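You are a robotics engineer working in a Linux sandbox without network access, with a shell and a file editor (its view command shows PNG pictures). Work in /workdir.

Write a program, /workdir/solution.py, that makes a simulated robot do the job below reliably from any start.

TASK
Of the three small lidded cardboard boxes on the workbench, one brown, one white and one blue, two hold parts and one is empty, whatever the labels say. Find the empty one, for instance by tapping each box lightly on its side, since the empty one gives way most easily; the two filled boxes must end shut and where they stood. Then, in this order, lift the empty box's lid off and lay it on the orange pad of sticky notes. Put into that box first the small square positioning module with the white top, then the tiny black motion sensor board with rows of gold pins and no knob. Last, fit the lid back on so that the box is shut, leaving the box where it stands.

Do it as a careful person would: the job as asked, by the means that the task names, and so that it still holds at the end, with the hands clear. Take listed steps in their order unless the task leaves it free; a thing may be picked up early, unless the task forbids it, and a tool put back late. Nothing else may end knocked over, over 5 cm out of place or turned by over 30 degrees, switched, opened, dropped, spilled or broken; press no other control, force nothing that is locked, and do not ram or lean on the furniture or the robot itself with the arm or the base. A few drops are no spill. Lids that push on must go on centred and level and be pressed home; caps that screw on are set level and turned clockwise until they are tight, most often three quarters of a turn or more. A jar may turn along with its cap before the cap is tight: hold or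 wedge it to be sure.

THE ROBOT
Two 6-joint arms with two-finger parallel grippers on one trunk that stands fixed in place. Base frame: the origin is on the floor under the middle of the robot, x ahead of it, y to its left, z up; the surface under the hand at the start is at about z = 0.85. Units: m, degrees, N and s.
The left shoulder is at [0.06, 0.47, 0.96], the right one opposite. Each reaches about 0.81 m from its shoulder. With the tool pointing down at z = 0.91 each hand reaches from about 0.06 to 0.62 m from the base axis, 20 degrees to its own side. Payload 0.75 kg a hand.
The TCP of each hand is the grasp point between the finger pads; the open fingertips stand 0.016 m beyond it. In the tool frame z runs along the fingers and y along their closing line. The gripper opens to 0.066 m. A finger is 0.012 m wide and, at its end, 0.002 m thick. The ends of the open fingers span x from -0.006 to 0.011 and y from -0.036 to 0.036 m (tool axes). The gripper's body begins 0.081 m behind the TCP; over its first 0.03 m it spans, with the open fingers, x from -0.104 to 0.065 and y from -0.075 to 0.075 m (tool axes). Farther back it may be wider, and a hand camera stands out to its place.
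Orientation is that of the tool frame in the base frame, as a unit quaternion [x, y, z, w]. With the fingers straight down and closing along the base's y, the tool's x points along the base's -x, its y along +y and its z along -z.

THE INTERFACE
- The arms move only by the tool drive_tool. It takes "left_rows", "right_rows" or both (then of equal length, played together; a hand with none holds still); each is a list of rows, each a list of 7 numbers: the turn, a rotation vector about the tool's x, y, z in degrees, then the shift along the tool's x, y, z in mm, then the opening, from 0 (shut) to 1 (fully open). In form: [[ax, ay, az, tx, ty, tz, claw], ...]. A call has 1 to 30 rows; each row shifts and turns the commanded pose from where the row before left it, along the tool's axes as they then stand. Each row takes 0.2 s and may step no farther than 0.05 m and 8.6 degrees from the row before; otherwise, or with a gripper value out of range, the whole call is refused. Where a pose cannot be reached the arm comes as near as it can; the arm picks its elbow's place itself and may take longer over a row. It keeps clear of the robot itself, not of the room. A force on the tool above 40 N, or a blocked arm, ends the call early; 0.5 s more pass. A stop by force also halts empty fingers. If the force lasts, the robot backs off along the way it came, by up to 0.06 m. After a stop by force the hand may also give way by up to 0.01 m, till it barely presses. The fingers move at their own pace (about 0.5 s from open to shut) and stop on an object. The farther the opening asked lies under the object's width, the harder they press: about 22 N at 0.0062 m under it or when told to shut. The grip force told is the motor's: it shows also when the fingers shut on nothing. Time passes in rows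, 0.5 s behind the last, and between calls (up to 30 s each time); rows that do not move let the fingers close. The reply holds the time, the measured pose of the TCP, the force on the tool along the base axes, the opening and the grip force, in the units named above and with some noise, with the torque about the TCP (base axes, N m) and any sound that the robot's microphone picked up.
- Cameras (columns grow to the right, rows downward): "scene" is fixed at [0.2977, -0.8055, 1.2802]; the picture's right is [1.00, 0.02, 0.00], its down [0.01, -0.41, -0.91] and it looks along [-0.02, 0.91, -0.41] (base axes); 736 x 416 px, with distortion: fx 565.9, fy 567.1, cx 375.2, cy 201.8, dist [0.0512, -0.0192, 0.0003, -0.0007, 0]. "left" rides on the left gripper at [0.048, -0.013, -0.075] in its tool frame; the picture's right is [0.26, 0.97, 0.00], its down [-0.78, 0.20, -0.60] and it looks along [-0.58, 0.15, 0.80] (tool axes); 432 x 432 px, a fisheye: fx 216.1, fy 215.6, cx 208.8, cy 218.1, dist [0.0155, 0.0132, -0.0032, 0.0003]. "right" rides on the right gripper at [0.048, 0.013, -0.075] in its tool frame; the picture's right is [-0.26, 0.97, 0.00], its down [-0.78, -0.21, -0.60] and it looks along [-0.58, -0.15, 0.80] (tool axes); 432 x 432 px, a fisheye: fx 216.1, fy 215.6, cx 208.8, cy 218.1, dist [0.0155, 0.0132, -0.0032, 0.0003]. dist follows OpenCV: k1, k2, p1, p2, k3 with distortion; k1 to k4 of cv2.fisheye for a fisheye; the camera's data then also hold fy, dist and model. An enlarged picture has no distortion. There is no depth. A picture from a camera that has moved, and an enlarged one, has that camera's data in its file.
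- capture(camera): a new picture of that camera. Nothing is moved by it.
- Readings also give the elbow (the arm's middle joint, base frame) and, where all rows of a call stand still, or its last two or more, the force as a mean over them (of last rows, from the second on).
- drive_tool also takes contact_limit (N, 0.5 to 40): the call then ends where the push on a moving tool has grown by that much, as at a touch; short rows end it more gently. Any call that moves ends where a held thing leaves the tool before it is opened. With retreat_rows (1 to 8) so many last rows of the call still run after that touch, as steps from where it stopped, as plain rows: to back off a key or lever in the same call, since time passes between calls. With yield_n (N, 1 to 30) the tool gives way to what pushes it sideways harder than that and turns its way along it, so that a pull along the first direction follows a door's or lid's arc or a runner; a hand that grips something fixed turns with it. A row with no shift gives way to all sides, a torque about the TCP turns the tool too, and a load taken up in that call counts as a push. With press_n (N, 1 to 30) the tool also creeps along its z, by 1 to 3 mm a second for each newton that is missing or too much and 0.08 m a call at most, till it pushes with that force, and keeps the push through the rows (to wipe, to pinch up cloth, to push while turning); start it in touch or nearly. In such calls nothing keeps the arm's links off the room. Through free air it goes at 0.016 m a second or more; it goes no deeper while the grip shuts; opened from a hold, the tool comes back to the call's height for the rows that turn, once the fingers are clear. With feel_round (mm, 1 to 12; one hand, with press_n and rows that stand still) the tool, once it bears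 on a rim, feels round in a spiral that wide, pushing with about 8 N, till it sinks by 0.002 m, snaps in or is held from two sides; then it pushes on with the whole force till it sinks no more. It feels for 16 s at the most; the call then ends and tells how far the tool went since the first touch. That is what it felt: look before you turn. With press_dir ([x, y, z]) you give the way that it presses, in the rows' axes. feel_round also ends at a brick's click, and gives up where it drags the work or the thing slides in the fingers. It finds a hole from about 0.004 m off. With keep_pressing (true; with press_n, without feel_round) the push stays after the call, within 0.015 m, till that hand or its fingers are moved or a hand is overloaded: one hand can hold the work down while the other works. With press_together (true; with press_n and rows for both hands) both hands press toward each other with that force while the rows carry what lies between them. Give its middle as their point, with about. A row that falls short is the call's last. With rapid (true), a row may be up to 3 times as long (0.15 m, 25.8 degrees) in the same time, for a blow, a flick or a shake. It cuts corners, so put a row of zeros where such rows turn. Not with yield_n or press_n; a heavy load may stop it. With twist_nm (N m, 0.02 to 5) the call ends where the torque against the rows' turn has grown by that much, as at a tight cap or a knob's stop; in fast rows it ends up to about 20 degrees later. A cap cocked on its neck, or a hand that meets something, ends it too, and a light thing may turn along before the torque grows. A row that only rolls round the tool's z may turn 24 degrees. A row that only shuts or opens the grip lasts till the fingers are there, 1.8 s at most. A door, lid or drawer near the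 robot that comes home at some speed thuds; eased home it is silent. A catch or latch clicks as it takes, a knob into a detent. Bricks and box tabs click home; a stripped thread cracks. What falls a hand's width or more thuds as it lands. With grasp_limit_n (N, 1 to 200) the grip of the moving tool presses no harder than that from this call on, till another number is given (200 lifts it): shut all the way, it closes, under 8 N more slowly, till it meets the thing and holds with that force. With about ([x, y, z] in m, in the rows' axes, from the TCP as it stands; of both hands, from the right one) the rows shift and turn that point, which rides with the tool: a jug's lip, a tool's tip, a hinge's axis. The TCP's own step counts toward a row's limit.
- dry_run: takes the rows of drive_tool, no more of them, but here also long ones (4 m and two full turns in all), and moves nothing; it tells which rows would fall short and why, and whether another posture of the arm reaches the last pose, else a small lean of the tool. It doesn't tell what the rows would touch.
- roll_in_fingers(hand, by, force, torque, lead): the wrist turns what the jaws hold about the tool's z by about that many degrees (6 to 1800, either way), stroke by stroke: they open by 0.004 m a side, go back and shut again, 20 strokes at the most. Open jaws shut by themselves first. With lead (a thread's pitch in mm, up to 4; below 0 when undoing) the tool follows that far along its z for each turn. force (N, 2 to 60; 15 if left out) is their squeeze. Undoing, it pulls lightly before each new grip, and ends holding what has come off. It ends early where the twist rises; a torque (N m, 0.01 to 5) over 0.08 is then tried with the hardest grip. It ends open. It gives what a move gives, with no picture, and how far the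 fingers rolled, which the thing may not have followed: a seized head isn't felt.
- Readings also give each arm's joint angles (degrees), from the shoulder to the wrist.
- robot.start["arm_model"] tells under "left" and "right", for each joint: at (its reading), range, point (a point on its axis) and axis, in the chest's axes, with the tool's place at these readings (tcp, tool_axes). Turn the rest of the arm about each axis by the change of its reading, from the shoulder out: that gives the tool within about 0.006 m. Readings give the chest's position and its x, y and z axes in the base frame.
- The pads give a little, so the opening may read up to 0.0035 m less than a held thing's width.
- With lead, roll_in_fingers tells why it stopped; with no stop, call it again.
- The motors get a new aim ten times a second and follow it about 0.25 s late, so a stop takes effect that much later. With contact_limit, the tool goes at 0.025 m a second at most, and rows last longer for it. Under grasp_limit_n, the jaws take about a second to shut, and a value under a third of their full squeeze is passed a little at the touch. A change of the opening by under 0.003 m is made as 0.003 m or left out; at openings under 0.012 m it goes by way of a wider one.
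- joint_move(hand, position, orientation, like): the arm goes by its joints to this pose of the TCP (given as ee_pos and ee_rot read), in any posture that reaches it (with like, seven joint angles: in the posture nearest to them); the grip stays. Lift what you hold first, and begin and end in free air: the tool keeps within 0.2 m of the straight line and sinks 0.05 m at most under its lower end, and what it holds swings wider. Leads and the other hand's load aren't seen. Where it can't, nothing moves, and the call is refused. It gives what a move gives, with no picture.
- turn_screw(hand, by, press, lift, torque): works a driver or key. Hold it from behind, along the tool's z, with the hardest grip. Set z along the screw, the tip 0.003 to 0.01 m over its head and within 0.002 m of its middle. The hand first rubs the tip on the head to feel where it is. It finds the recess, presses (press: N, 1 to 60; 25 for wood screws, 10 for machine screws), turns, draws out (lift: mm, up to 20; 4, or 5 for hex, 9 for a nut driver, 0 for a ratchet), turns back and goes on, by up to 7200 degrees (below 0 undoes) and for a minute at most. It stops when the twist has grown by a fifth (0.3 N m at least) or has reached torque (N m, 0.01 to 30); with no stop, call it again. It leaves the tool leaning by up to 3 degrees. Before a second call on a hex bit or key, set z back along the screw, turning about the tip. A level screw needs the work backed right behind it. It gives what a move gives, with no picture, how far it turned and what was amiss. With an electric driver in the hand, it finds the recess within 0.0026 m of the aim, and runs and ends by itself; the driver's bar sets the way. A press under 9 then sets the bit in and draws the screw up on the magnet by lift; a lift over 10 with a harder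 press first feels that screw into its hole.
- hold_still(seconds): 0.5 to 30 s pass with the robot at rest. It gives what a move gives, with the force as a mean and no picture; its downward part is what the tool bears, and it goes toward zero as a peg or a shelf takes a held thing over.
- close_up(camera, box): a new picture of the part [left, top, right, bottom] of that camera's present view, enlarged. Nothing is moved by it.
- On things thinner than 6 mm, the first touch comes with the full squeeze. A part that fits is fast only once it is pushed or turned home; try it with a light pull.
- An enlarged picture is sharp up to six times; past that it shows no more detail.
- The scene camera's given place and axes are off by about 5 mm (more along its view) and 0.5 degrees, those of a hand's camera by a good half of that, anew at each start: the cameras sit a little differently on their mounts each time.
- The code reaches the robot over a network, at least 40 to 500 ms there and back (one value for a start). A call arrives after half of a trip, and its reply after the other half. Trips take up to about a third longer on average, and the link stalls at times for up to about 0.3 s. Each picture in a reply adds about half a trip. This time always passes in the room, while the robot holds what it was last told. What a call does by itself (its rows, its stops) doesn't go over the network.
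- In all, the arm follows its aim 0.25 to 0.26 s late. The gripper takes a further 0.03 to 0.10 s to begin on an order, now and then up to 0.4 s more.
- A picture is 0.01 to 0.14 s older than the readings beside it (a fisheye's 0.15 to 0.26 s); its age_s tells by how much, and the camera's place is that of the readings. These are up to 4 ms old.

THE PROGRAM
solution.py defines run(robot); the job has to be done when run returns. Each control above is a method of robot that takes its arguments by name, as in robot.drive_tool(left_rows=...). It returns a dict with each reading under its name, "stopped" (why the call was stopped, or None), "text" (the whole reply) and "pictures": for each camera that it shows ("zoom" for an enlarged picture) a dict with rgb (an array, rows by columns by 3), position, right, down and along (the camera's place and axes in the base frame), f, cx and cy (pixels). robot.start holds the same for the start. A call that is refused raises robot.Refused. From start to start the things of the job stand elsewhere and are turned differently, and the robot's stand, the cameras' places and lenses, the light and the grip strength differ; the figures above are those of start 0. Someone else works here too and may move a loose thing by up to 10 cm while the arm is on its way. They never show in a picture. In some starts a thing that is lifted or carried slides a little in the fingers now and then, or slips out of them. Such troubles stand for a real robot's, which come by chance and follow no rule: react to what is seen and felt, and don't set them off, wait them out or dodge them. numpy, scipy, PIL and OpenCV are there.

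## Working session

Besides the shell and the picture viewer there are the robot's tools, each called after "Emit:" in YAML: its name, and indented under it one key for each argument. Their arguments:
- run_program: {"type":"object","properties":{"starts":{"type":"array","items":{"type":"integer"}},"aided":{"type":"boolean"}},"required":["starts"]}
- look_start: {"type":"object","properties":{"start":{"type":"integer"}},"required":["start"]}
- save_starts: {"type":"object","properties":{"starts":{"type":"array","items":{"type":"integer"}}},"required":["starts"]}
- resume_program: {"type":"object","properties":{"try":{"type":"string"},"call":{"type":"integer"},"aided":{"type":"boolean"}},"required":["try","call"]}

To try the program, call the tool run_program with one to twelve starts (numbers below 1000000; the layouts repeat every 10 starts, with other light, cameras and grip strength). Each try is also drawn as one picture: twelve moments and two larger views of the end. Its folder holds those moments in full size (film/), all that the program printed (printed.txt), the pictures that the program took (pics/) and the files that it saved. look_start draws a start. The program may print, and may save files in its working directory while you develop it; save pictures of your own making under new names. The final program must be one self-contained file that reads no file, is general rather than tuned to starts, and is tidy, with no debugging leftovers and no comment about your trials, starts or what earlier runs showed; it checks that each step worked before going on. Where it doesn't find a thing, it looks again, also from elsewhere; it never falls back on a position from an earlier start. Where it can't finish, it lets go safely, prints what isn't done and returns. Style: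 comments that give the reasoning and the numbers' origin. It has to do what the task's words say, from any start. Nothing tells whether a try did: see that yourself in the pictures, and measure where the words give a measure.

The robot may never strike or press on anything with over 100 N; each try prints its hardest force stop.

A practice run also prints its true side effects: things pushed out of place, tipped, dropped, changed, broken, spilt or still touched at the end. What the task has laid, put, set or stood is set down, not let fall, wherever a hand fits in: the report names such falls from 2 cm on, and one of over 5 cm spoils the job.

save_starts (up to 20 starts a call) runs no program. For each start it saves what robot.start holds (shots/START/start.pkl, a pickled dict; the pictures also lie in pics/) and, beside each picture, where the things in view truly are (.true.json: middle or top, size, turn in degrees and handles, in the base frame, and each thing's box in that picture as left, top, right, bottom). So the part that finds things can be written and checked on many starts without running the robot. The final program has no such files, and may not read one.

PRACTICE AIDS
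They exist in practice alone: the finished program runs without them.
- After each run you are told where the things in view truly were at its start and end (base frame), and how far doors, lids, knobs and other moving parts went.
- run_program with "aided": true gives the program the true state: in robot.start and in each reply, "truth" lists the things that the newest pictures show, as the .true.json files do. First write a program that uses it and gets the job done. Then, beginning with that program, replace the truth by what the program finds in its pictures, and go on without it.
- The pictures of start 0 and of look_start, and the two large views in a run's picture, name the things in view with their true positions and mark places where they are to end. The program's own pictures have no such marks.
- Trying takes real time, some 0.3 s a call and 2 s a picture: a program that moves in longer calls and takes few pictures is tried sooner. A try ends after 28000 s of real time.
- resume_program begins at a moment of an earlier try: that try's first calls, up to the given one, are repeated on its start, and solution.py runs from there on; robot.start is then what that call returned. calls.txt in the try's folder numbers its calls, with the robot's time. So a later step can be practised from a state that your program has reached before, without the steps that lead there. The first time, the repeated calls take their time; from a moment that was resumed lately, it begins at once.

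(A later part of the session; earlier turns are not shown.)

```bash
cd /workdir && sed -n 420,760p solution.py
```

```text
                break
        return tipped

    # -- moving

    def jacobian(self, joints):
        chain, points, axes = Pose(), [], []
        for point, axis, angle in zip(self.model_points, self.model_axes, joints - self.model_angles):
            points.append(chain(point))
            axes.append(chain.R @ axis)
            chain = chain @ Pose(point, turn(axis * angle)) @ Pose(-point)
        return np.c_[np.cross(axes, chain(self.model_tcp) - points), axes].T

    def lag(self, read):
        """How far each joint trails its command: by its sag under the arm's weight, and by its friction
        in the way it turns. Both grow as the arm stretches out; what is typical is refined on the way."""
        out = apart(read(WRIST), self.shoulder) - 0.45
        return self.learnt + DEG * np.array([[0, -1.27 - 3.1 * out, -0.3, 0, 0, 0],
                                             [0.16, 1.05 + 1.3 * out, 0.36, 0.22, 0.07, 0.17]])

    def between(self, first, last, step):
        """Readings on the straight way, each at most `step` and 7 degrees on from the one before."""
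        (swing, heading, _), (last_swing, last_heading, _) = self.angles(first), self.angles(last)
        angle = np.linalg.norm(last_swing - swing) + abs(last_heading - heading)
        count = int(max(1, np.ceil(np.linalg.norm(last.p - first.p) / step), np.ceil(angle / (7 * DEG))))
        stages = (np.linspace(a, b, count + 1)[1:] for a, b in ((first.p, last.p), (swing, last_swing), (heading, last_heading)))
        return [Pose(p, turn(UP * h) @ turn(s) @ hand(p, 0).R) for p, s, h in zip(*stages)]

    def send(self, aims, **options):
        """Drives through commanded poses, a row for each. Returns why it was stopped, if it was."""
        for k in range(0, len(aims), 30):
            rows = []
            for aim in aims[k:k + 30]:
                step = self.aim.inverse() @ aim
                rows.append(np.r_[turn_vector(step.R) / DEG, step.p / MM, self.opening].tolist())
                self.aim = aim
            self.take(self.robot.drive_tool(**{self.side + "_rows": rows}, **options))
            if self.reply["stopped"]:
                self.aim = self.read
                raise Trouble(f"the {self.side} arm was stopped: {self.reply['stopped']}")

    def wait(self):
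        """Waits till arm and fingers are at rest. Both may go on for millimetres after a call, and a
        picture is a quarter of a second older than the readings."""
        for _ in range(8):
            read, width = self.read, self.width
            self.send([self.aim])
            if np.linalg.norm(self.read.p - read.p) < 0.4 * MM and abs(self.width - width) < 0.6 * MM:
                break

    def command(self, aim):
        """Goes to a pose in free air. Unlike the rows, this names the commanded pose outright, so that
        it is known exactly from then on; after a stop it is known only to about a centimetre."""
        self.take(self.robot.joint_move(hand=self.side, like=self.reply[self.side + "_joint angles"], position=aim.p.tolist(),
                                        orientation=Rotation.from_matrix(aim.R).as_quat().tolist()))
        self.aim = aim

    def move(self, *targets, step=25 * MM, touching=False):
        """Moves through the targets on straight lines.

        A joint's lag is up to a centimetre at the tool. So each joint's command leads by its lag,
        and is eased back to the middle of its friction at the end, lest the joint creep on."""
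        way, farthest = [self.read], max(REACH, self.stretch(self.read))
        for target in targets:
            way += self.between(way[-1], self.as_read(target), step)
            farthest = max(farthest, self.stretch(way[-1]))
        way[1:-1] = [self.as_read(self.leaning(self.corrected(read), REACH - farthest - 2 * MM)) for read in way[1:-1]]
        joints, run, aims = self.joints, np.zeros(6), [self.aim]
        for here, there in zip(way, way[1:]):
            change = np.linalg.solve(self.jacobian(joints), here.to(there))
            joints = joints + change
            run = np.where(run * change > 0, run, 0) + change       # since the joint last turned back
            turning = np.sign(run) * (abs(run) > np.array([0.02, 0.03, 0.03, 0.15, 0.15, 0.2]) * DEG)   # 0.3 mm at the tool
            sag, friction = self.lag(there)
            for goal in (here, there) if here is way[0] else (there,):
                aims += self.between(aims[-1], goal.moved(self.jacobian(joints) @ (sag + turning * friction)), 0.045)
        pushed = aims[-1]
        self.send(aims[1:] + [pushed] * 5 + self.between(pushed, way[-1].moved(self.jacobian(joints) @ sag), 0.045))
        self.wait()
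        if not touching:
            trailing = np.linalg.solve(self.jacobian(self.joints), self.read.to(pushed))
            surprise = np.clip(trailing - sag - turning * friction, -0.5 * DEG, 0.5 * DEG)
            self.learnt = np.clip(self.learnt + surprise * [0.3 * abs(turning), 0.2 * turning], -0.5 * DEG, 0.5 * DEG)
        return self.read.to(way[-1])

    def settle(self, target, tolerance=1.2 * MM, early=0.0):
        """Moves to the target and corrects what is left, as long as that is over the tolerance. In the
        end it is content to have come to rest `early`, so much above it."""
        for tries_left in range(5)[::-1]:
            miss = self.move(target, step=10 * MM)
            off = max(np.hypot(*miss[:2]), miss[2], -miss[2] - early * (tries_left < 3))
            if off < tolerance and np.linalg.norm(miss[3:]) < 1.5 * DEG:
                return
            if off > tolerance + (3 + 1.5 * tries_left) * MM:       # more than friction: something is in the way
                raise Trouble(f"the {self.side} hand stays {off / MM:.0f} mm off its aim")

    def grip(self, width, force=200):
        self.opening = min(1.0, width / FULL_OPENING)
        self.send([self.aim] * 3, grasp_limit_n=force)
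        self.wait()

    # -- seeing

    def view(self, picture):
        view = View(picture, self.pose @ self.camera)
        for side in (-1, 1):
            view.hide(self.pose(finger(self.width, side, 0.05)))
        if self.load is not None:
            view.hide(self.pose(self.load))
        return view

    def wide_view(self):
        return self.view(self.robot.capture(camera=self.side)["pictures"][self.side])

    def close_view(self, points, margin):
        """An enlarged picture that holds the points with a margin. The enlargement covers the
        asked box after undistortion, so that box is solved for."""
        q = (self.pose @ self.camera).inverse()(points)
        depth = np.maximum(q[:, 2:], 0.02)
        wanted = np.r_[((q[:, :2] - margin) / depth).min(0), ((q[:, :2] + margin) / depth).max(0)]
        lens = View(self.lens, Pose())
        matrix = np.r_[np.c_[np.diag(lens.f), lens.c], [[0, 0, 1]]]

        def window(box):
            border = np.stack(np.meshgrid(np.linspace(box[0], box[2], 3), np.linspace(box[1], box[3], 3)), -1)
            rays = cv2.fisheye.undistortPoints(border.reshape(-1, 1, 2), matrix, lens.dist)[:, 0]
            return np.r_[rays.min(0), rays.max(0)]

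        middle = lens.project(np.r_[(wanted[:2] + wanted[2:]) / 2, 1])
        box = least_squares(lambda b: window(b) - wanted, np.r_[middle - 10, middle + 10]).x
        limit = np.array(lens.hidden.shape[::-1])
        low = np.clip(np.rint(box[:2]), 0, limit - 8)
        box = [int(b) for b in np.r_[low, np.clip(np.rint(box[2:]), low + 8, limit)]]
        return self.view(self.robot.close_up(camera=self.side, box=box)["pictures"]["zoom"])

    def calibrate_camera(self):
        """Finds where the camera sits on the hand, to millimetres unknown, from how it sees the
        ends of the open fingers against the bright bench. Returns whether it did."""
        views, edges, rays = [], [], []
        shifts = np.stack(np.meshgrid(*[np.arange(-150, 151, 3)] * 2), -1).reshape(-1, 1, 2)
        for side in (-1, 1):
            view = self.close_view(self.pose(finger(self.width, side, 12 * MM)), 9 * MM)
            view.pose, view.hidden[:] = self.camera, 0
            outline = finger(self.width, side, 15 * MM)[[[7, 3], [0, 1], [1, 5]]]
            # First the shift in the picture that makes the outline dark inside and bright outside.
            uv = view.project(np.linspace(outline[:, 0], outline[:, 1], 22, axis=1)[:, 1:-1])
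            outward = unit(np.gradient(uv, axis=1))[..., ::-1] * [-side, side]
            grey = np.log(cv2.GaussianBlur(view.rgb.mean(2), (0, 0), 2) + 20)
            outside, inside = (view.sample(shifts + (uv + k * outward).reshape(-1, 2), grey) for k in (6, -6))
            shift = shifts[np.minimum(outside - inside, 0.7).mean(1).argmax(), 0]
            tip = outline[1].mean(0)
            ray = view.pose.R @ unit(np.r_[(view.project(tip) + shift - view.c) / view.f, 1])
            views.append(view)
            edges.extend(outline[:, None])
            rays.append((np.eye(3) - np.outer(ray, ray), tip))
        # The camera is where the lines of sight to the two tips meet; the edges then refine that.
        eye = np.linalg.solve(sum(across for across, _ in rays), sum(across @ tip for across, tip in rays))
        fingers, quality = fit_outline(views, lambda *_: edges, Pose(self.camera.p - eye), (5 * MM, 0.1 * DEG, 0.1 * DEG), 1.5 * MM)
        if quality < 0.7 or np.linalg.norm(fingers.p) > 15 * MM:
            return False
        self.camera = fingers.inverse() @ self.camera
        return True

    def set_level(self, top, height):
        """Corrects the frame by a face that is known to be level and at this height, as it was just
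        fitted. Returns the face's pose in the corrected frame."""
        seen = self.pose.inverse() @ top
        self.level = turn(np.cross(top.R[:, 2], UP) @ self.plane(self.read.p)) @ self.level
        top = self.pose @ seen
        self.rise += height - top.p[2]
        return flat(top.p, top.yaw, height)

    def set_roll(self, top, top_before, hand_before):
        """Corrects the hand's roll by a level face that was just seen from two places: with a false
        roll, it seems to have moved across the line between them. Returns the face's pose."""
        seen = self.pose.inverse() @ top
        lever = ((top_before.p - hand_before.p) - (top.p - self.pose.p)) * [1, 1, 0]
        self.roll += np.cross(lever, top_before.p - top.p)[2] / (lever @ lever)
        return self.set_level(self.pose @ seen, top.p[2])


# ---------------------------------------------------------------- the things

def colours(view, pose, outer, inner=(0, 0)):
    """The colours seen on a face, within one centred rectangle and outside another (in mm)."""
    plan = Plan(view, pose, np.array(outer) * MM / 2, 0.5 * MM)
    return plan.rgb[plan.shown & (abs(plan.local) >= np.array(inner) * MM / 2).any(-1)] + 1


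def detail(plan):
    """Where a plan at half a millimetre a pixel shows edges sharper than those of shadows."""
    tone = np.log(cv2.GaussianBlur(plan.rgb, (0, 0), 1) + 20)
    return plan.shown & (np.linalg.norm(np.gradient(tone, axis=(0, 1)), axis=0).max(2) > 0.1)


def under(view, height):
    """The middle of the patch of bench that a wide view is searched in."""
    return flat(view.pose.p + 0.05 * view.pose.R[:, 2], 0, height).p


class Thing:
    """Something of the job, and where it was last seen."""

    period = np.pi      # it looks the same when turned by this much
    headings = 0, np.pi     # of a hand that takes it
    enough = 0.82       # the share of its edges that has to be found; a chance fit finds three sides at most

    def __init__(self, name, rest=None):
        self.name = name
        self.rest = rest        # the height of its top, while it is known to lie level there
        self.pose, self.lost = None, True
        self.upset = False      # whether something went wrong with it, so that it may lie any way up

    def place(self, pose):
        self.pose, self.lost = pose.spun_toward(self.pose or pose, self.period), False

    def guesses(self, view):
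        """Points in a wide view that are worth a closer look. Clutter scores up to 0.8, the thing more."""
        heights = [self.rest] if self.rest else BENCH + self.size[2] + np.array([0, 8, 16]) * MM
        found = [entry for height in heights
                 for entry in find_rectangles(view, under(view, height), 0.2, self.size, 2 * MM, count=4)]
        return [pose.p for score, pose in sorted(found, key=lambda entry: -entry[0]) if score > 0.65]

    def stances(self):
        """How much higher than expected it may lie, and at what slope. A search forgives about 4 mm."""
        return [(lift * MM, (0, 0, 0)) for lift in (0, -4, 4)]

    def starts(self, view, expected, radius):
        """Poses to fit from. Edges lie as little as a card's thickness apart and may be taken for
        each other, so what the search finds is also tried that far to each side."""
        yield expected
        for lift, slope in self.stances():
            point = onto_height(view.pose.p, expected.p, expected.p[2] + lift)
            found = find_rectangles(view, point, radius, self.face, self.face[1] / 50, slope)[0][1]
            yield from (found @ Pose(CARD * way) for way in np.r_[[0 * UP], OUTWARD])

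    def see(self, view, expected, radius, held=False):
        """Its pose, if a close view shows it within the radius of where it is expected. In the fingers
        a poorer fit will do, since nothing else can be there."""
        best, best_merit = None, 0
        for start in self.starts(view, expected, radius):
            pose, quality = self.fit(view, start)
            # The readings are up to 6 degrees and a centimetre off; a thing at rest cannot seem farther off.
            likely = not self.rest or (pose.tilt < 8 * DEG and abs(pose.p[2] - self.rest) < 16 * MM)
            # Where a side is hidden, an outline of the wrong scale fits as well, at another height.
            merit = quality - 0.01 * min(10, abs(pose.p[2] - expected.p[2]) / MM)
            if quality > self.enough - 0.15 * held and merit > best_merit and likely and self.confirm(view, pose):
                best, best_merit = pose, merit
                if quality > 0.96:
                    break
        return best

    def confirm(self, view, pose):
        return True


class Pad(Thing):
    size, face, period, lid_rise, enough = PAD, PAD, np.pi / 2, LID[2], 0.88

    def fit(self, view, start):
        return fit_outline([view], block_outline(PAD), start)

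    def confirm(self, view, pose):
        """Whether the face is plain and not bluish. No more can be asked of its orange: with its sheen, a
        cold camera leaves red hardly over blue."""
        red, _, blue = np.median(colours(view, pose, (70, 70)), 0)
        return red > 0.9 * blue and detail(Plan(view, pose, 35 * MM, 0.5 * MM)).mean() < 0.01


class Box(Thing):
    """An open box, known by its rim."""

    size, face, lid_rise = BOX, BOX - 2 * CARD, CARD
    enough = 0.72       # seen at a slant by a soft lens, the two edges of one side's rim merge

    def __init__(self, colour):
        super().__init__(colour + " box", BENCH + BOX[2])
        self.lid = Lid(colour, self)
        self.empty = None       # not known until it has been opened
        self.stood, self.fittings = None, 0     # where it was before its lid was first tried on, and how often that was
        self.filling, self.taken_end = np.array([0.0, 1.0]), 0      # as last told by contents()

    def fit(self, view, start):
        # It stands level; that is leant on, since a rim with a hidden end hardly tells its tilt.
        return fit_outline([view], block_outline(BOX, self.face), start, (10 * MM, 1.5 * DEG, 6 * DEG), 2 * MM)

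    def lookout(self, arm, pose):
        """Where a hand that is turned like this pose has the box midway between its fingers and the
        picture's edge."""
        pose = Pose(self.pose.p, pose.R).level_with(CARRY + 5 * MM)
        for _ in range(3):      # the lean changes what is in view, and that the place and so the lean
            leaning = arm.leaning(pose)
            eye = (leaning @ arm.camera).p
            # The picture ends 20 degrees ahead of the tool's z; a held part juts 12 mm out of the fingers.
            limits = eye + leaning.R @ [np.tan(20 * DEG), 0, 1], leaning(np.array([12, 0, 2]) * MM)
            pose.p += self.pose.p - np.mean([onto_height(eye, point, self.pose.p[2]) for point in limits], 0)
        return arm.leaning(pose)

    def contents(self, view):
        """The shares of the floor that show sharp detail, which bare card does not have, and that are
        very dark; and the end of the box (1 or -1) where most of the detail is."""
        plan = Plan(view, self.pose.raised(CARD - BOX[2]), BOX[:2] / 2 - 2 * CARD, 0.5 * MM)
        eye = self.pose.inverse()(view.pose.p)
        at_rim = eye[:2] + (plan.local - eye[:2]) * eye[2] / (eye[2] + BOX[2] - CARD)
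        seen = plan.shown & (abs(at_rim) < BOX[:2] / 2 - 2.5 * CARD).all(-1)
        if seen.mean() < 0.5:
            raise Trouble(f"too little of the {self.name}'s floor shows")
        sharp, grey = seen & detail(plan), plan.rgb.mean(2)
        dark = seen & (grey < 0.4 * np.percentile(grey[seen], 70))
        return np.array([sharp.sum(), dark.sum()]) / seen.sum(), np.sign(plan.local[sharp, 0].sum())


class Lid(Thing):
    size, face, width, squeeze, gap = LID, LID, LID[1], 6, 9 * MM       # 6 N holds it and does not dent card
    pinch, play = -6.5 * MM * UP, MM     # a box's wall that is caught with it adds 1.5 mm to the grip
    enough = 0.7        # one side of the white lid may not stand out from its box

    # Limits on the log of the card's red over blue. That is taken against the label, so the light's
    # colour drops out: blue card gives about -0.9, brown 0.6.
    TINTS = {"blue": (-np.inf, -0.3), "white": (-0.3, 0.25), "brown": (0.25, np.inf)}

    def __init__(self, colour, box):
        super().__init__(colour + " lid", SHUT_TOP)
        self.colour, self.box = colour, box

    def place(self, pose):
        super().place(pose)
        if self.rest == SHUT_TOP:
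            self.box.place(self.pose.raised(-CARD))

    def stances(self):
        """A lid that slipped may lie on anything, or lean on a box by its end or by its side."""
        if self.rest or not self.lost:
            return super().stances()
        return ([(lift * MM, (0, 0, 0)) for lift in (0, -8, 8, -15, 15)] +
                [(lift * MM, np.array(slope) * DEG) for lift in (0, 8) for slope in ((0, 18, 0), (14, 0, 0), (28, 0, 0))])

    def fit(self, view, start):
        if self.colour != "white":
            return fit_outline([view], block_outline(LID, LABEL), start)
        return max((fit_outline([view], block_outline(LID, merged=merged), start) for merged in (False, True)),
```

```bash
cd /workdir && sed -n 760,1100p solution.py
```

```text
        return max((fit_outline([view], block_outline(LID, merged=merged), start) for merged in (False, True)),
                   key=lambda fit: fit[1])

    def confirm(self, view, pose):
        """Whether it has a plain white label with a line of print, and card of this lid's colour all round."""
        areas = ((24, 5),), ((50, 26), (99, 13)), ((69, 43), (58, 34))
        ink, paper, card = (colours(view, pose, *area) for area in areas)
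        if min(len(ink), len(paper), len(card)) < 100:
            return False
        white = np.median(paper, 0)
        red, _, blue = np.log(card / white).T
        low, high = self.TINTS[self.colour]
        plain = np.percentile(paper.min(1), 20) > max(110, 0.75 * white.min())      # a label is some 200 levels bright
        printed = np.percentile(ink.mean(1), 5) < 0.8 * white.mean()
        return plain and printed and ((low < red - blue) & (red - blue < high)).mean() > 0.8

    def lookouts(self, arm, pose, target):
        """Where the hand can look at a lid's place from: so far to one side that a held lid does not
        hide it. The camera is off centre, so that is farther on the one side."""
        return [(pose @ Pose(np.array([-42, side * arm.sign, 0]) * MM)).level_with(max(pose.p[2] + 30 * MM, CARRY))
                for side in (60, -68)]

    def spots(self, arm, grip, target):
        """The hand's poses that put it on a box or the pad, each with its cost."""
        for spin in np.arange(0, 2 * np.pi, target.period):
            yield 0, target.pose.raised(target.lid_rise).spun(spin) @ grip.inverse()


class Part(Thing):
    squeeze, gap, play = 10, 7 * MM, 7 * MM

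    def guesses(self, view):
        """Points where something about 2 cm wide differs from its ground: first of all by being
        greyer than the wood; with less weight by being brighter or darker, as on a mat or a lid."""
        pitch = 1.5 * MM
        plan = Plan(view, flat(under(view, BENCH + 6 * MM), 0), 0.2, pitch)
        tone = np.log(plan.rgb + 20)
        orange, bright = tone[..., 0] - tone[..., 2], tone.mean(2)
        disc = cv2.getStructuringElement(cv2.MORPH_ELLIPSE, (23, 23))     # 35 mm: just too wide for a part
        odd = sum(weight * np.minimum(cv2.morphologyEx(image, kind, disc), 0.35) for weight, image, kind in (
            (1, orange, cv2.MORPH_BLACKHAT), (0.3, bright, cv2.MORPH_TOPHAT), (0.3, bright, cv2.MORPH_BLACKHAT)))
        # Along every line through a blob it stands out; along an edge or a strip it does not.
        odd, reach = cv2.GaussianBlur(odd * plan.shown, (0, 0), 4 * MM / pitch), 20 * MM / pitch
        shifts = np.round([[reach * np.cos(a), reach * np.sin(a)] for a in np.arange(8) * np.pi / 8]).astype(int)
        score = odd - np.max([(np.roll(odd, s, (0, 1)) + np.roll(odd, -s, (0, 1))) / 2 for s in shifts], 0)
        score *= np.linalg.norm(plan.local, axis=2) < 0.2
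        blobs = [plan.points[index] for value, index in peaks(score, 25 * MM / pitch, 5) if value > 0.04]
        if not self.upset:
            return blobs
        # One that fell rolls up to 10 cm, and hardly stands out on the mat: all that ground is gone over.
        tiles = flat(self.pose.p, 0, plan.points[0, 0, 2])(sorted(product(*[np.arange(-2, 3) * 0.04] * 2, [0]), key=np.linalg.norm))
        return ([point for point in blobs if apart(point, self.pose.p) < 0.15] +
                [point for point in tiles[:-4] if apart(point, view.pose.p) < 0.2 and view.shows(view.project(point))] +
                [point for point in blobs if apart(point, self.pose.p) >= 0.15])

    def lookouts(self, arm, pose, target):
        return [pose.level_with(CARRY + 5 * MM) if target is self else target.lookout(arm, pose)]

    def spots(self, arm, grip, box):
        """The hand's poses that hold it just over the floor at a free end of the box, as near to
        that end as the fingers allow. Tilt, nearness to the middle and a tight fit add to the cost."""
        inside, wall = box.pose.inverse(), BOX / 2 - CARD
        for spin in np.arange(4) * np.pi / 2:
            upright = box.pose.raised(self.size[2] + CARD - BOX[2]).spun(spin) @ grip.inverse()
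            pose = arm.leaning(upright, 25 * MM)
            body = inside((pose @ grip)(block(self.size + [8 * MM, 8 * MM, 0])))      # with a berth for errors
            lift = CARD - BOX[2] + self.drop - body[:, 2].min()
            ends, backs = np.concatenate([inside(pose(finger(self.width + RELEASE, side, 0.05))).reshape(2, 4, 3)
                                          for side in (-1, 1)], 1) + UP * lift
            all_in = np.r_[body, ends, ends - (backs - ends) * ends[:, 2:] / (backs - ends)[:, 2:]]     # up to the rim
            low, high = all_in.min(0), all_in.max(0)
            room = wall[1] - (high[1] - low[1]) / 2
            for end in {-1, 1} - {box.taken_end}:
                shift = np.array([end * (wall[0] - 1.5 * MM) - (high if end > 0 else low)[0], -(low[1] + high[1]) / 2, lift])
                outward = end * (body[:, 0].mean() + shift[0])
                cost = np.linalg.norm(upright.to(pose)[3:]) / DEG - outward / MM + 10 * max(0, 2.5 - room / MM)
                if room > 0:
                    yield cost, Pose(pose.p + box.pose.R @ shift, pose.R)


class Module(Part):
    """A white square with a dark rim, on a slightly larger board."""

    size, face, width, period, drop = MODULE, MODULE_TOP, MODULE[1], np.pi / 2, 1.5 * MM
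    pinch, headings = -5.2 * MM * UP, np.arange(4) * np.pi / 2

    def fit(self, view, start):
        """If it has fallen on its face, it shows the oblong shield on its back."""
        faces = [MODULE_TOP] + self.upset * [MODULE_SHIELD, MODULE_SHIELD[[1, 0, 2]]]
        return max((self.fit_face(view, start, face) for face in faces), key=lambda fit: fit[1])

    def fit_face(self, view, start, face):
        """Only edges from white to dark count, not the others a millimetre away. Tilt counts against
        the fit, since with it either face passes for the other, at a false height."""
        pose, quality = fit_outline([view], block_outline(face), start, (20 * MM, 3 * DEG, 3 * DEG), 1.2 * MM)
        edges = np.array([sides(face + wider * MM) for wider in (-0.8, 1)])
        uv = view.project(pose(np.linspace(edges[:, :, 0], edges[:, :, 1], 12)[1:-1]).swapaxes(0, 1))
        (inside, outside), shown = view.sample(uv).mean(-1), view.shows(uv).all(0)
        right = (inside > 0.7 * np.median(inside)) & (outside < 0.85 * inside) & shown
        quality = min(quality, 0.08 + right.sum() / max(shown.sum(), 10))
        return flat(pose.p, pose.yaw), quality - 0.01 * max(0, pose.tilt / DEG - 5)

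    def confirm(self, view, pose):
        top, rim = colours(view, pose, (13, 13), (9, 9)), colours(view, pose, (19, 19), (18.2, 18.2))
        return min(len(top), len(rim)) >= 20 and np.median(rim) < 0.65 * np.percentile(top.mean(1), 5)


class SensorBack(Thing):
    """The bare back of the sensor's board, with the pins standing up from a black strip near its +x end."""

    face, enough = SENSOR_BOARD, 0.62       # on the mat, a side may not stand out
    STRIP = Pose([7.5 * MM, 0, 0])

    def shade(self, view, pose):
        """How bright the strip's place is against the board; the pins hide up to half of it."""
        strip, board = colours(view, pose @ self.STRIP, (2, 9)), colours(view, pose, (9, 12))
        return np.percentile(strip.mean(1), 35) / np.median(board) if min(len(strip), len(board)) >= 20 else 1.0

    def fit(self, view, start):
        pose, quality = fit_outline([view], block_outline(self.face), start, (20 * MM, 3 * DEG, 3 * DEG), 1.2 * MM)
        ways = [flat(pose.p, pose.yaw + spin) for spin in (0, np.pi)]
        return min(ways, key=lambda way: self.shade(view, way)), quality

    def confirm(self, view, pose):
        """Whether it has the strip, and beyond the pins' reach is plain and grey. Warm light makes it up to
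        25 levels redder than blue. Where it gleams it is up to 175 levels bright; white things are over 220."""
        bare = Plan(view, pose @ Pose([-4 * MM, 0, 0]), 5.5 * MM, 0.5 * MM)
        red, green, blue = np.median(bare.rgb, (0, 1))
        return (self.shade(view, pose) < 0.6 and detail(bare).mean() < 0.02 and green < 195
                and -25 < red - blue < 38 and abs(green - (red + blue) / 2) < 10)


class Sensor(Part):
    """A black board with a row of pins on its back, known by the pattern of gold on its face."""

    size, period, drop, play, enough = SENSOR, 2 * np.pi, 3 * MM, 12 * MM, 0.75
    SLOPES = np.array([[0, -33, 0], [67, 0, 0], [-67, 0, 0]]) * DEG     # propped on its pins; on either long edge

    # Width, pinch and headings for each way it may lie. On edge it is taken by the board's ends, with
    # the camera before its face; face down by the 8 mm row of pins, since the board is too flat on the bench.
    GRASPS = {"face up": (SENSOR[1], np.array([0.5, 0, -8.5]) * MM, (0, np.pi)),
              "on edge": (SENSOR_BOARD[0], np.array([0.5, 0, -8.5]) * MM, (0,)),
              "face down": (SENSOR[1], SensorBack.STRIP.p - 6.5 * MM * UP, (0, np.pi))}

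    # The middles and sizes of the gold pads in mm: five along either side, and four patches.
    PADS = [(side * x, -side * 7.7, 2.1, 2.5) for side in (-1, 1) for x in (8.4, 5.9, 3.35, 0.8, -7.4)]
    PADS += [(7.8, -3.3, 3.3, 2.8), (9.5, 3.55, 1.7, 2.7), (-4.4, 3.05, 2.8, 1.7), (2.4, -2.9, 3.0, 1.2)]

    def __init__(self, name):
        super().__init__(name)
        x, y = np.meshgrid(np.arange(-100, 101) / 10, np.arange(-80, 81) / 10)
        pads = sum((abs(x - a) < length / 2) & (abs(y - b) < width / 2) for a, b, length, width in self.PADS)
        self.pattern = cv2.GaussianBlur(pads.astype(np.float32), (0, 0), 5)[::5, ::5]
        self.points = np.dstack([x, y, 0 * x])[::5, ::5].reshape(-1, 3) * MM
        self.lie = "face up"
        self.width, self.pinch, self.headings = self.GRASPS[self.lie]

    def see(self, view, expected, radius, held=False):
        """Also notes the way it lies, which in the fingers cannot change."""
        for lie, pose in self.lies(view, expected, radius, held):
            if lie == self.lie or not held:
                self.lie = lie
                self.width, self.pinch, self.headings = self.GRASPS[lie]
                return pose
        return None

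    def lies(self, view, expected, radius, held):
        """The ways in which its board can be seen to lie, each with the pose of the block round it."""
        board = super().see(view, expected.raised(-6 * MM), radius, held)
        if board and abs(board.R[2, 1]) < 0.5:
            yield "face up", flat(board.p, board.yaw) @ Pose(np.array([2.4, 0, 6]) * MM)
        elif board:
            yield "on edge", flat(board.p, np.arctan2(*board.R[1::-1, 2])) @ Pose(np.array([-2, 0, 5]) * MM)
        level = max(expected.p[2] - 10 * MM, BENCH + 3 * MM)
        board = self.upset and SensorBack(self.name).see(view, expected.level_with(level), radius)
        if board:
            yield "face down", board.raised(10 * MM)

    def starts(self, view, expected, radius):
        """Correlates the pattern with the picture's green less blue, which only gold has much of."""
        found, sight = [], unit(expected.p - view.pose.p)
        for slope, yaw in product(self.SLOPES[:3 if self.upset else 1], np.arange(0, 360, 8) * DEG):
            axes = turn(UP * yaw) @ turn(slope)
            if -sight @ axes[:, 2] > 0.25:      # its face shows
                cast = axes - np.outer(sight / sight[2], axes[2])       # along the line of sight onto a level plane
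                half = radius / np.linalg.norm(cast[:, :2], axis=0) + np.array([13, 11]) * MM
                plan = Plan(view, Pose(expected.p, cast), half, 0.5 * MM)
                gold = cv2.GaussianBlur(plan.rgb[..., 1] - plan.rgb[..., 2], (0, 0), 1)
                _, score, _, (column, row) = cv2.minMaxLoc(cv2.matchTemplate(gold, self.pattern, cv2.TM_CCOEFF_NORMED))
                found.append((score, Pose(plan.points[row + len(self.pattern) // 2, column + len(self.pattern.T) // 2], axes)))
        return [pose for _, pose in sorted(found, key=lambda entry: -entry[0])[:6 if self.upset else 3]]

    def fit(self, view, start):
        gold = cv2.GaussianBlur(view.rgb[..., 1] - view.rgb[..., 2], (0, 0), 0.4 * MM / view.pixel_size(start.p))
        wanted = unit(self.pattern.ravel() - self.pattern.mean())

        def misfit(twist):
            u, v = view.project(start.moved(twist)(self.points)).T
            seen = map_coordinates(gold, [v, u], output=float, order=1, mode="nearest")
            return np.r_[unit(seen - seen.mean() + 1e-6) - wanted, 0.3 * twist[3:5]]

        result = least_squares(misfit, np.zeros(6), x_scale=np.repeat([MM, 3 * DEG], 3), max_nfev=30)
        return start.moved(result.x), 1 - result.cost      # the correlation, as both are unit vectors


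# ---------------------------------------------------------------- the job

TRIES = 12          # for each step
ROOM = 1.5 * MM     # the least that the fingers keep from other things
FAR = 100           # the cost, in degrees of lean, of a place out of reach, which takes a stop on the way

# Rows of places from which the left hand searches, as x, ys and heading; the right hand's are their mirror
# image. A search covers 0.2 m around, and the first two rows all that is in easy reach.
STATIONS = ((0.375, (0.08, 0.25, 0.42), 180), (0.4, (0.02, 0.17, 0.34, 0.51), 90), (0.5, (0.1, 0.27, 0.44), 90))


class Job:
    def __init__(self, robot):
        self.arms = [Arm(robot, side) for side in ("left", "right")]
        self.boxes = [Box(colour) for colour in ("white", "blue", "brown")]
        self.pad = Pad("pad of sticky notes", BENCH + PAD[2])
        self.parts = [Module("positioning module"), Sensor("motion sensor board")]
        self.loose = [box.lid for box in self.boxes] + [self.pad] + self.parts
        self.arm = self.arms[1]                 # the one at work; it is parked before the other moves
        self.held, self.grip = None, None       # what it holds, and that thing's pose in the hand
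        self.origin = None                      # where that thing was taken from

    # -- getting about

    def travel(self, target):
        """Goes over everything on the bench to the target. An empty hand goes higher and faster."""
        here = self.arm.pose
        height = CARRY + (0 if self.held else min(0.03, apart(here.p, target.p) / 3))
        way = [pose.level_with(height) for pose in (here, target) if pose.p[2] < height]
        self.arm.move(*way, target, step=20 * MM if self.held else 35 * MM)

    def park(self):
        self.travel(self.arm.corrected(self.arm.home))
        self.arm.command(self.arm.home)

    def use(self, arm):
        if arm is not self.arm:
            self.park()
            self.arm = arm
            arm.command(arm.home)

    # -- finding

    def stations(self, near, rows=STATIONS):
        """Places to search from, row by row, and in each row the nearest first."""
        for x, ys, heading in rows:
            poses = [(arm, hand([x, y * arm.sign, 1.04], heading * arm.sign * DEG)) for arm in self.arms for y in ys]
            for arm, pose in sorted(poses, key=lambda entry: apart(entry[1].p, near)):
                yield arm, arm.leaning(pose)

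    def close_view(self, thing, points, margin):
        """An enlarged picture of where a thing is thought to be. A box hides a part behind it."""
        view = self.arm.close_view(points, margin)
        for box in (box for box in self.boxes if box.pose and thing in self.parts):
            crossing = box.pose.inverse()(onto_height(view.pose.p, points.mean(0), box.pose.p[2]))
            if (abs(crossing) > LID / 2)[:2].any():
                view.hide(box.pose(corners(BOX)))
        return view

    def note(self, thing, pose):
        """Takes note of where a thing was seen, if it was. One that lies level keeps the arm's frame true."""
        if pose:
            thing.place(self.arm.set_level(pose, thing.rest) if thing.rest else pose)
        return pose is not None

    def scan(self, things):
        """Looks for the things from where the hand is, and yields those that it finds."""
        wide, close = self.arm.wide_view(), {}
        for thing in things:
            radius = (30 if thing.upset and thing in self.parts else 15) * MM
            for point in thing.guesses(wide):
                if tuple(point) not in close:
                    around = point + corners(0.85 * np.hypot(*thing.size[:2]))
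                    close[tuple(point)] = self.close_view(thing, around, radius)
                view = close[tuple(point)]
                pose = thing.see(view, Pose(point), radius)
                # The arm's frame may have been corrected since the picture was taken.
                if self.note(thing, pose and self.arm.pose @ self.arm.camera @ view.pose.inverse() @ pose):
                    yield thing
                    break

    def find(self, *things):
        """Searches for those of the things whose place is not known."""
        known = [thing.pose.p for thing in things if thing.lost and thing.pose]
        for arm, pose in self.stations(known[0] if known else np.array([0.35, 0.0])):
            lost = [thing for thing in things if thing.lost]
            if lost and arm.ready:
                self.use(arm)
                self.travel(pose)
                list(self.scan(lost))
        if any(thing.lost for thing in things):
            raise Trouble("not found: " + ", ".join(thing.name for thing in things if thing.lost))

    def sight(self, thing, slack):
        """Measures a thing from where the hand is. Returns the view if it is within the slack of where
        it was expected; if not, what was planned no longer holds."""
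        expected = thing.pose
        view = self.close_view(thing, expected(block(thing.size)), slack)
        if not self.note(thing, thing.see(view, expected, slack)):
            thing.lost = True
            list(self.scan([thing]))
        elif apart(thing.pose.p, expected.p) < slack and abs((expected.inverse() @ thing.pose).yaw) < 20 * DEG:
            view.pose = self.arm.pose @ self.arm.camera
            return view
        return None

    def look(self, thing, slack):
        view = self.sight(thing, slack)
        if not view:
            raise Trouble(f"the {thing.name} is not where it was expected")
        return view

    def look_again(self, thing, pose, slack):
        """Moves on with the hand turned alike, and measures anew the thing that was just measured.
        If that lies level, the two sights give the hand's roll."""
        before = thing.pose, self.arm.pose
        self.arm.move(pose)
        self.look(thing, slack)
        if thing.rest:
            thing.place(self.arm.set_roll(thing.pose, *before))

    def prepare(self):
        """Calibrates each arm: its camera on its fingers, and its frame on a lid or the pad."""
        for arm in (arm for arm in self.arms if not arm.ready):
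            self.use(arm)
            calibrated = arm.calibrate_camera()
            for pose in (pose for owner, pose in self.stations([0.35, 0.0], STATIONS[:2]) if owner is arm and not arm.ready):
                self.travel(pose)
                calibrated = calibrated or arm.calibrate_camera()
                mark = calibrated and next(self.scan([thing for thing in self.loose if thing.rest]), None)
                if mark:
                    self.align(mark)

    def align(self, mark):
        """Looks at a level thing from either side of it, with the hand turned alike."""
        arm = self.arm
```

```bash
cd /workdir && sed -n 1100,1446p solution.py
```

```text
        arm = self.arm
        middle = arm.leaning(hand(mark.pose.p + 0.07 * UP, arm.sign * np.pi / 2) @ Pose([-0.025, 0, 0]), 30 * MM)
        self.travel(middle @ Pose([0, -0.03, 0]))
        self.look(mark, 30 * MM)
        self.look_again(mark, middle @ Pose([0, 0.03, 0]), 20 * MM)
        arm.ready = True

    # -- planning

    def clearance(self, thing, points):
        """How far the points stay from the other things; below 0 within them. Height counts fivefold,
        since the fingertips pass only 1.5 mm over what a lid lies on."""
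        others = [other for other in self.loose + self.boxes if other is not thing and other.pose and not other.lost]
        return min(np.c_[abs(local[:, :2]) - other.size[:2] / 2, 5 * local[:, 2]].max(1).min()
                   for other in others for local in [other.pose.inverse()(points)])

    def is_free(self, thing, place):
        """Whether there is room for the thing and the fingers at a place. The bench is known to be there
        between the things that were seen on it, and is taken to go on for 10 cm to either side."""
        seen = np.array([other.pose.p[:2] for other in self.loose + self.boxes if other.pose])
        return (all(seen.min(0) - [0, 0.1] <= place.p[:2]) and all(place.p[:2] <= seen.max(0) + [0.01, 0.1])
                and self.clearance(thing, footprint(place, thing.size)) > 8 * MM
                and self.clearance(thing, footprint(place, np.array([0.03, thing.width + 0.04, 0]))) > 8 * MM)

    def vantage(self, thing, target, arm, pose, spare=0.0):
        """Where the hand looks at a target from before it takes a pose there, or None if that or the pose
        is out of reach. What it holds may slip out, so it keeps behind the foremost thing on the bench."""
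        front = min(other.pose.p[0] for other in self.loose + self.boxes if other.pose) - 10 * MM
        return next((place for place in thing.lookouts(arm, pose, target)
                     if place.p[0] > front and arm.reaches(pose, spare=spare) and arm.reaches(place, spare=spare - 10 * MM)), None)

    def spot(self, thing, target, arm, grip, start, spare=0.0):
        """The best pose for a hand that comes from the start to put a thing on or into a target, after its cost."""
        options = [(cost + 0.05 * np.linalg.norm(start.to(pose)[3:]) / DEG, pose) for cost, pose in thing.spots(arm, grip, target)
                   if self.vantage(thing, target, arm, pose, spare)]
        return min(options, key=lambda option: option[0], default=(FAR, None))

    def plan(self, thing, targets):
        """The arm and the grasp, in the thing's axes, that take it to the targets with the least lean
        and with room for the fingers. A hand leans only about its closing line, so both fingers stay as deep."""
        options, slope = [], abs(thing.pose.R[2, 1])
        for arm in (arm for arm in self.arms if arm.ready):
            for heading in thing.headings:
                for lean in np.arange(-25, 36, 2.5) * DEG:
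                    grasp = hand(thing.pinch + UP * (4 * MM * abs(np.sin(lean)) + 0.6 * thing.gap * slope), heading, lean)
                    pose = thing.pose @ grasp
                    if arm.reaches(pose.raised(LOOK), spare=10 * MM) and self.vantage(thing, thing, arm, pose, 10 * MM):
                        room = self.clearance(thing, pose(fingers(thing.width + 2 * thing.gap)))
                        cost = pose.tilt / DEG + 5 * max(0, 8 - room / MM) + FAR * (room < ROOM)
                        cost += sum(self.spot(thing, target, arm, grasp.inverse(), pose, 10 * MM)[0] for target in targets)
                        options.append((cost + 2 * (arm is not self.arm) + 20 * apart(pose.p, arm.shoulder), arm, grasp, room))
        if not options:
            thing.lost = True
            raise Trouble(f"the {thing.name} is out of reach")
        cost, arm, grasp, room = min(options, key=lambda option: option[0])
        # Sloping sideways by over 16 degrees, it has the lower finger meet the bench.
        if (room < ROOM or slope > np.sin(16 * DEG)) and self.push_clear(thing):
            raise Trouble(f"the fingers had no room at the {thing.name}, so it was pushed clear")
        if room < -3 * MM:
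            thing.lost = True
            raise Trouble(f"there is no way to get at the {thing.name}")
        return arm, grasp

    def pushes(self, thing):
        """The ways to push a thing to a free place: their cost, the arm, and its first and last pose."""
        body = thing.pose(block(thing.size))
        here = flat(thing.pose.p, thing.pose.yaw, max(BENCH, body[:, 2].min() - 2 * MM) + 3 * MM)
        tight = min(self.clearance(thing, footprint(here, thing.size)), 2 * MM) - 4 * MM
        for heading in here.yaw + np.arange(24) * 15 * DEG:
            way, across = turn(UP * heading).T[:2]
            for length in np.arange(10, 131, 10) * MM:
                place = Pose(here.p + way * length, here.R)
                free = self.is_free(thing, place)
                if free or self.clearance(thing, footprint(place, thing.size)) < tight:
                    break
            behind = ((body - here.p) @ way).min() - 3 * MM
            for arm, aside, spin in product(self.arms, np.array([0, -0.3, 0.3]) * thing.width, (-np.pi / 2, np.pi / 2)):
                if free and arm.ready:
                    poses = [arm.leaning(hand(here.p + way * (behind + along) + across * aside, heading + spin), 10 * MM)
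                             for along in np.linspace(-8 * MM, length, 6)]
                    room = min(self.clearance(thing, pose(fingers(0))) for pose in poses)
                    if arm.reaches(*poses) and room > -1.5 * MM:      # the fingers' slanting sides may graze a rim
                        cost = length / MM + 3 * abs(aside) / MM + poses[0].tilt / DEG + 10 * max(0, 5 - room / MM)
                        yield cost + 15 * abs(np.sin(2 * (heading - here.yaw))), arm, poses[0], poses[-1]

    # -- handling

    def take(self, thing, *targets):
        """Picks a thing up so that it can be brought to any of the targets."""
        self.find(thing, *targets)
        arm, grasp = self.plan(thing, targets)
        self.use(arm)
        self.travel(self.vantage(thing, thing, arm, thing.pose @ grasp))
        arm.grip(thing.width + 2 * thing.gap)
        self.look(thing, 20 * MM)
        self.look_again(thing, (thing.pose @ grasp).raised(LOOK), 8 * MM)
        arm.settle((thing.pose @ grasp).raised(HOVER), 2 * MM)
        thing.rest = None
        arm.settle(thing.pose @ grasp, early=3 * MM * (thing in self.parts))     # the fingertips may meet the bench
        arm.grip(0, thing.squeeze)
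        if abs(arm.width - thing.width) > thing.play:
            arm.grip(thing.width + 2 * thing.gap)
            raise Trouble(f"the fingers did not get hold of the {thing.name}")
        self.held, self.grip, self.origin = thing, arm.pose.inverse() @ thing.pose, thing.pose
        self.grip.p[1] = 0      # the fingers centre it
        arm.move(arm.pose.raised(10 * MM), step=4 * MM, touching=True)
        arm.move(arm.pose.level_with(max(CARRY, arm.pose.p[2])))
        self.regard()

    def push_clear(self, thing):
        """Pushes a thing away from what it lies against or leans on, with the tips of the shut fingers.
        Returns whether there was a way to."""
        _, arm, first, last = min(self.pushes(thing), key=lambda push: push[0], default=(None,) * 4)
        if arm is None:
            return False
        self.use(arm)
        before = thing.pose
        self.travel(first.level_with(CARRY + 15 * MM))
        self.sight(thing, 20 * MM)
        arm.grip(0, thing.squeeze)
        first, last = (Pose(pose.p + (thing.pose.p - before.p) * [1, 1, 0], pose.R) for pose in (first, last))
        arm.settle(first.raised(20 * MM), 2 * MM)
        arm.settle(first, 1.5 * MM)
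        thing.pose, thing.rest, thing.lost = Pose(thing.pose.p + last.p - first.p, thing.pose.R), None, True
        arm.move(last, step=5 * MM, touching=True)
        arm.move(Pose(last.p + 5 * MM * unit(first.p - last.p), last.R), touching=True)
        return True

    def regard(self):
        """Measures how the held thing sits in the fingers, where it may slide."""
        thing, arm = self.held, self.arm
        expected, arm.load = arm.pose @ self.grip, None
        view = arm.close_view(expected(block(thing.size)), 8 * MM)
        pose = thing.see(view, expected, 8 * MM, held=True)
        if thing in self.parts:     # the fingers hide so much of it that only its direction is sure
            point = pose.p if pose else expected.p
            height = expected.p[2] + np.clip(point[2] - expected.p[2], -3 * MM, MM)
            pose = Pose(onto_height(view.pose.p, point, height), expected.R)
        if not pose:
            raise Trouble(f"the {thing.name} does not sit right in the fingers")
        self.grip = arm.pose.inverse() @ pose.spun_toward(expected)
        arm.load = self.grip(block(thing.size))

    def aim(self, target):
        """The hand's pose that puts the held thing on or into the target."""
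        pose = self.spot(self.held, target, self.arm, self.grip, self.arm.pose)[1]
        if pose is None:
            self.put_aside(target.pose.p)
            raise Trouble(f"the {target.name} is too far to get to in one go")
        return pose

    def bring(self, target):
        """Carries the held thing up to the target, and measures both there. Returns the view of the target."""
        for _ in range(3):
            self.travel(self.vantage(self.held, target, self.arm, self.aim(target)))
            self.regard()
            view = self.sight(target, 20 * MM)
            if view:
                return view
            if target.lost:
                break
        raise Trouble(f"the {target.name} is not where it was expected")

    def release(self, gap):
        """Opens the fingers by the gap and draws them up."""
        thing, arm = self.held, self.arm
        thing.pose, self.held, arm.load = arm.pose @ self.grip, None, None
        arm.grip(arm.width + gap)
        arm.move(arm.pose.raised(LOOK), step=8 * MM, touching=True)
        arm.grip(FULL_OPENING)

    def set_down(self, pose):
        self.travel(pose.raised(8 * MM))
        self.arm.settle(pose.raised(8 * MM), 2 * MM)
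        self.arm.move(pose.raised(-MM), step=3 * MM, touching=True)
        self.release(10 * MM)

    def put_aside(self, near):
        """Sets the held thing down on the free piece of bench that is nearest to a point."""
        thing, arm = self.held, self.arm
        shifts = [(x, y, 0) for x in np.arange(-0.2, 0.2, 0.01) for y in np.arange(-0.4, 0.4, 0.01)]
        for shift in sorted(shifts, key=np.linalg.norm):
            place = flat(near + shift, (arm.pose @ self.grip).yaw, BENCH + thing.size[2])
            if self.is_free(thing, place) and arm.reaches((place @ self.grip.inverse()).raised(LOOK), spare=10 * MM):
                return self.set_down(place @ self.grip.inverse())
        raise Trouble(f"there is no room to set the {thing.name} down")

    def recover(self):
        """After a trouble: puts back what is still held, gives up for lost what has slipped out, and parks."""
        thing, arm = self.held, self.arm
        arm.move(arm.pose.level_with(max(CARRY, arm.pose.p[2])), step=8 * MM, touching=True)
        arm.command(arm.aim)
        if thing:
            arm.grip(0, thing.squeeze)
            if arm.width > 4 * MM:
                self.set_down(self.origin @ self.grip.inverse())
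            else:
                thing.pose, thing.lost, self.held, arm.load = arm.pose @ self.grip, True, None, None
        arm.grip(FULL_OPENING)
        self.park()

    def check_lid(self, lid, target):
        """Looks whether the lid that was just let go lies level on the target. One that rides on a
        box's rim has a corner 6.5 mm too high, and is 5 degrees off unless it rides on all of it."""
        self.look(lid, 12 * MM)
        seat = target.pose.raised(target.lid_rise)
        off = abs(lid.pose(corners(LID))[:, 2] - seat.p[2]).max()
        if lid.pose.tilt > 2.8 * DEG or off > 4.5 * MM or apart(lid.pose.p, seat.p) > 12 * MM:
            raise Trouble(f"the {lid.name} does not sit right on the {target.name}")
        lid.rest = SHUT_TOP if target is lid.box else target.rest + target.lid_rise
        self.note(lid, lid.pose)

    def fit_lid(self, box):
        """The lid has half a millimetre of play, less than the arm's aim. So it goes on like a shoe
        box's: tipped, one corner hooked over the box's corner, drawn against it and lowered level."""
        arm = self.arm
        # From 4 cm short of its place, the lid still leaves half of the box in view.
        self.look_again(box, (self.aim(box) @ Pose([-0.04, 0, 0])).level_with(arm.pose.p[2]), 10 * MM)
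        self.regard()
        rim = box.pose.spun_toward(self.aim(box) @ self.grip)
        corner = np.r_[np.sign(rim.inverse()(arm.shoulder)[:2]), 0]     # the nearest: tipping then saves reach
        axis = unit(np.cross(UP, corner * BOX[[1, 0, 2]]))              # the diagonal across that corner

        # A failed try may have shifted the box, though by under 3 cm; this one then slides it back.
        if not box.stood or apart(box.stood.p, rim.p) > 30 * MM:
            box.stood = rim
        box.pose = box.stood.spun_toward(rim)

        def at(beyond, depth, tilt, rim=rim):
            """The lid's low corner so many mm beyond the box's on both sides and under its rim."""
            pivot = Pose(corner * (BOX / 2 + beyond * MM) - UP * depth * MM, turn(axis * tilt * DEG))
            return rim @ pivot @ Pose(UP * LID[2] - corner * BOX / 2) @ self.grip.inverse()

        # Under 1 mm deep the corner does not hook; from 6 mm the lid rests on the rim and drags the box
        # along. It truly goes about a millimetre deeper than reckoned; further tries vary the depth.
        depth = (2.2, 1.2, 3.2)[box.fittings % 3]
        box.fittings += 1
        arm.move(at(6, -15, 13), step=15 * MM)
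        arm.settle(at(6, -5, 13), 2 * MM)
        arm.settle(at(6, depth, 13))
        arm.settle(at(1, depth, 13))
        # From here on it is drawn without a step back, and too far, so that it stays in touch while it
        # is lowered. The light box slides along, and is taken back.
        arm.move(at(-3, depth, 13), touching=True)
        arm.move(*[at(-3 - 7 * k, depth + 2 * k ** 3, 13 * (1 - k)) for k in np.arange(1, 7) / 6], touching=True)
        arm.move(at(1, 5.5, 0, box.pose), step=4 * MM, touching=True)
        arm.move(at(1, 9, 0, box.pose), step=4 * MM, touching=True)     # 2.5 mm past home, to press it on
        self.release(14 * MM)
        self.check_lid(box.lid, box)

    # -- the steps

    def survey(self):
        for arm in self.arms:
            arm.command(arm.home)
        self.prepare()
        self.find(*self.loose)

    def open_if_empty(self, box):
        """Lifts the lid and looks into the box. An empty box's lid goes on the pad, any other back on."""
        self.take(box.lid, *{None: (box, self.pad), True: (self.pad,), False: (box,)}[box.empty])
        if not box.empty:
            # Shadows on bare card make up to 5 % of detail, a few parts 25 % or more.
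            box.empty = bool(box.contents(self.bring(box))[0][0] < 0.14)
            print(f"The {box.name} is {'empty' if box.empty else 'filled'}.")
        if box.empty:
            self.bring(self.pad)
            self.set_down(self.aim(self.pad))
            self.check_lid(box.lid, self.pad)
        else:
            self.fit_lid(box)

    def has_come_in(self, box):
        """Looks whether there is more in the box than before."""
        self.find(box)
        poses = [(arm, box.lookout(arm, hand(box.pose.p, box.pose.yaw + spin)))
                 for arm in self.arms if arm.ready for spin in (0, np.pi)]
        arm, pose = min(poses, key=lambda entry: entry[1].tilt + 0.3 * abs(entry[0].angles(entry[1])[2]) + 0.2 * (entry[0] is not self.arm))
        self.use(arm)
        self.travel(pose)
        filling, end = box.contents(self.look(box, 20 * MM))
        # Each part adds 10 % or more of detail; the sensor, if it fell upside down, as much of darkness.
        if all(filling < box.filling + [0.06, 0.09]):
            return False
        box.filling, box.taken_end = filling, end
        return True

    def put_in(self, part, box):
        if part.lost and self.has_come_in(box):
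            return
        self.take(part, box)
        self.bring(box)
        pose = self.aim(box)
        self.travel(pose.level_with(CARRY))
        self.arm.settle(pose.level_with(box.pose.p[2] + 12 * MM), 1.5 * MM)
        # It may come to rest on the other part, if that lies amiss, but not on the rim.
        if abs(self.arm.move(pose, step=10 * MM, touching=True)[2]) > 8 * MM:
            raise Trouble(f"the {part.name} does not go into the {box.name}")
        self.release(RELEASE)
        part.lost = True
        if not self.has_come_in(box):
            raise Trouble(f"the {part.name} is not in the {box.name}")

    def shut(self, box):
        self.take(box.lid, box)
        self.bring(box)
        self.fit_lid(box)

    def attempt(self, step, *things):
        """Does a step. Each one begins by finding what it needs, so after a trouble it can begin anew."""
        for count in range(TRIES):
            try:
                if count:
                    self.recover()
                return step(*things)
            except Trouble as trouble:
                print(f"Trouble: {trouble}.")
                for thing in things:
                    thing.upset = True
        raise Trouble(f"no success in {TRIES} tries")


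def run(robot):
    job = Job(robot)
    to_do = ["find the empty box and lay its lid on the pad", "put the positioning module in",
             "put the motion sensor board in", "fit the lid back on"]
    try:
        job.attempt(job.survey)
        for box in job.boxes:
            job.attempt(job.open_if_empty, box)
            if box.empty:
                break
        else:
            raise Trouble("none of the boxes looks empty")
        to_do.pop(0)
        for part in job.parts:
            job.attempt(job.put_in, part, box)
            to_do.pop(0)
        job.attempt(job.shut, box)
        print(f"Done: both parts are in the {box.name}, and it is shut.")
    except (Trouble, robot.Refused) as trouble:
        print(f"Giving up ({trouble}). Not done: {'; '.join(to_do)}.")
    try:
        job.recover()
    except (Trouble, robot.Refused) as trouble:
        print(f"The {job.arm.side} hand could not be cleared: {trouble}.")
```

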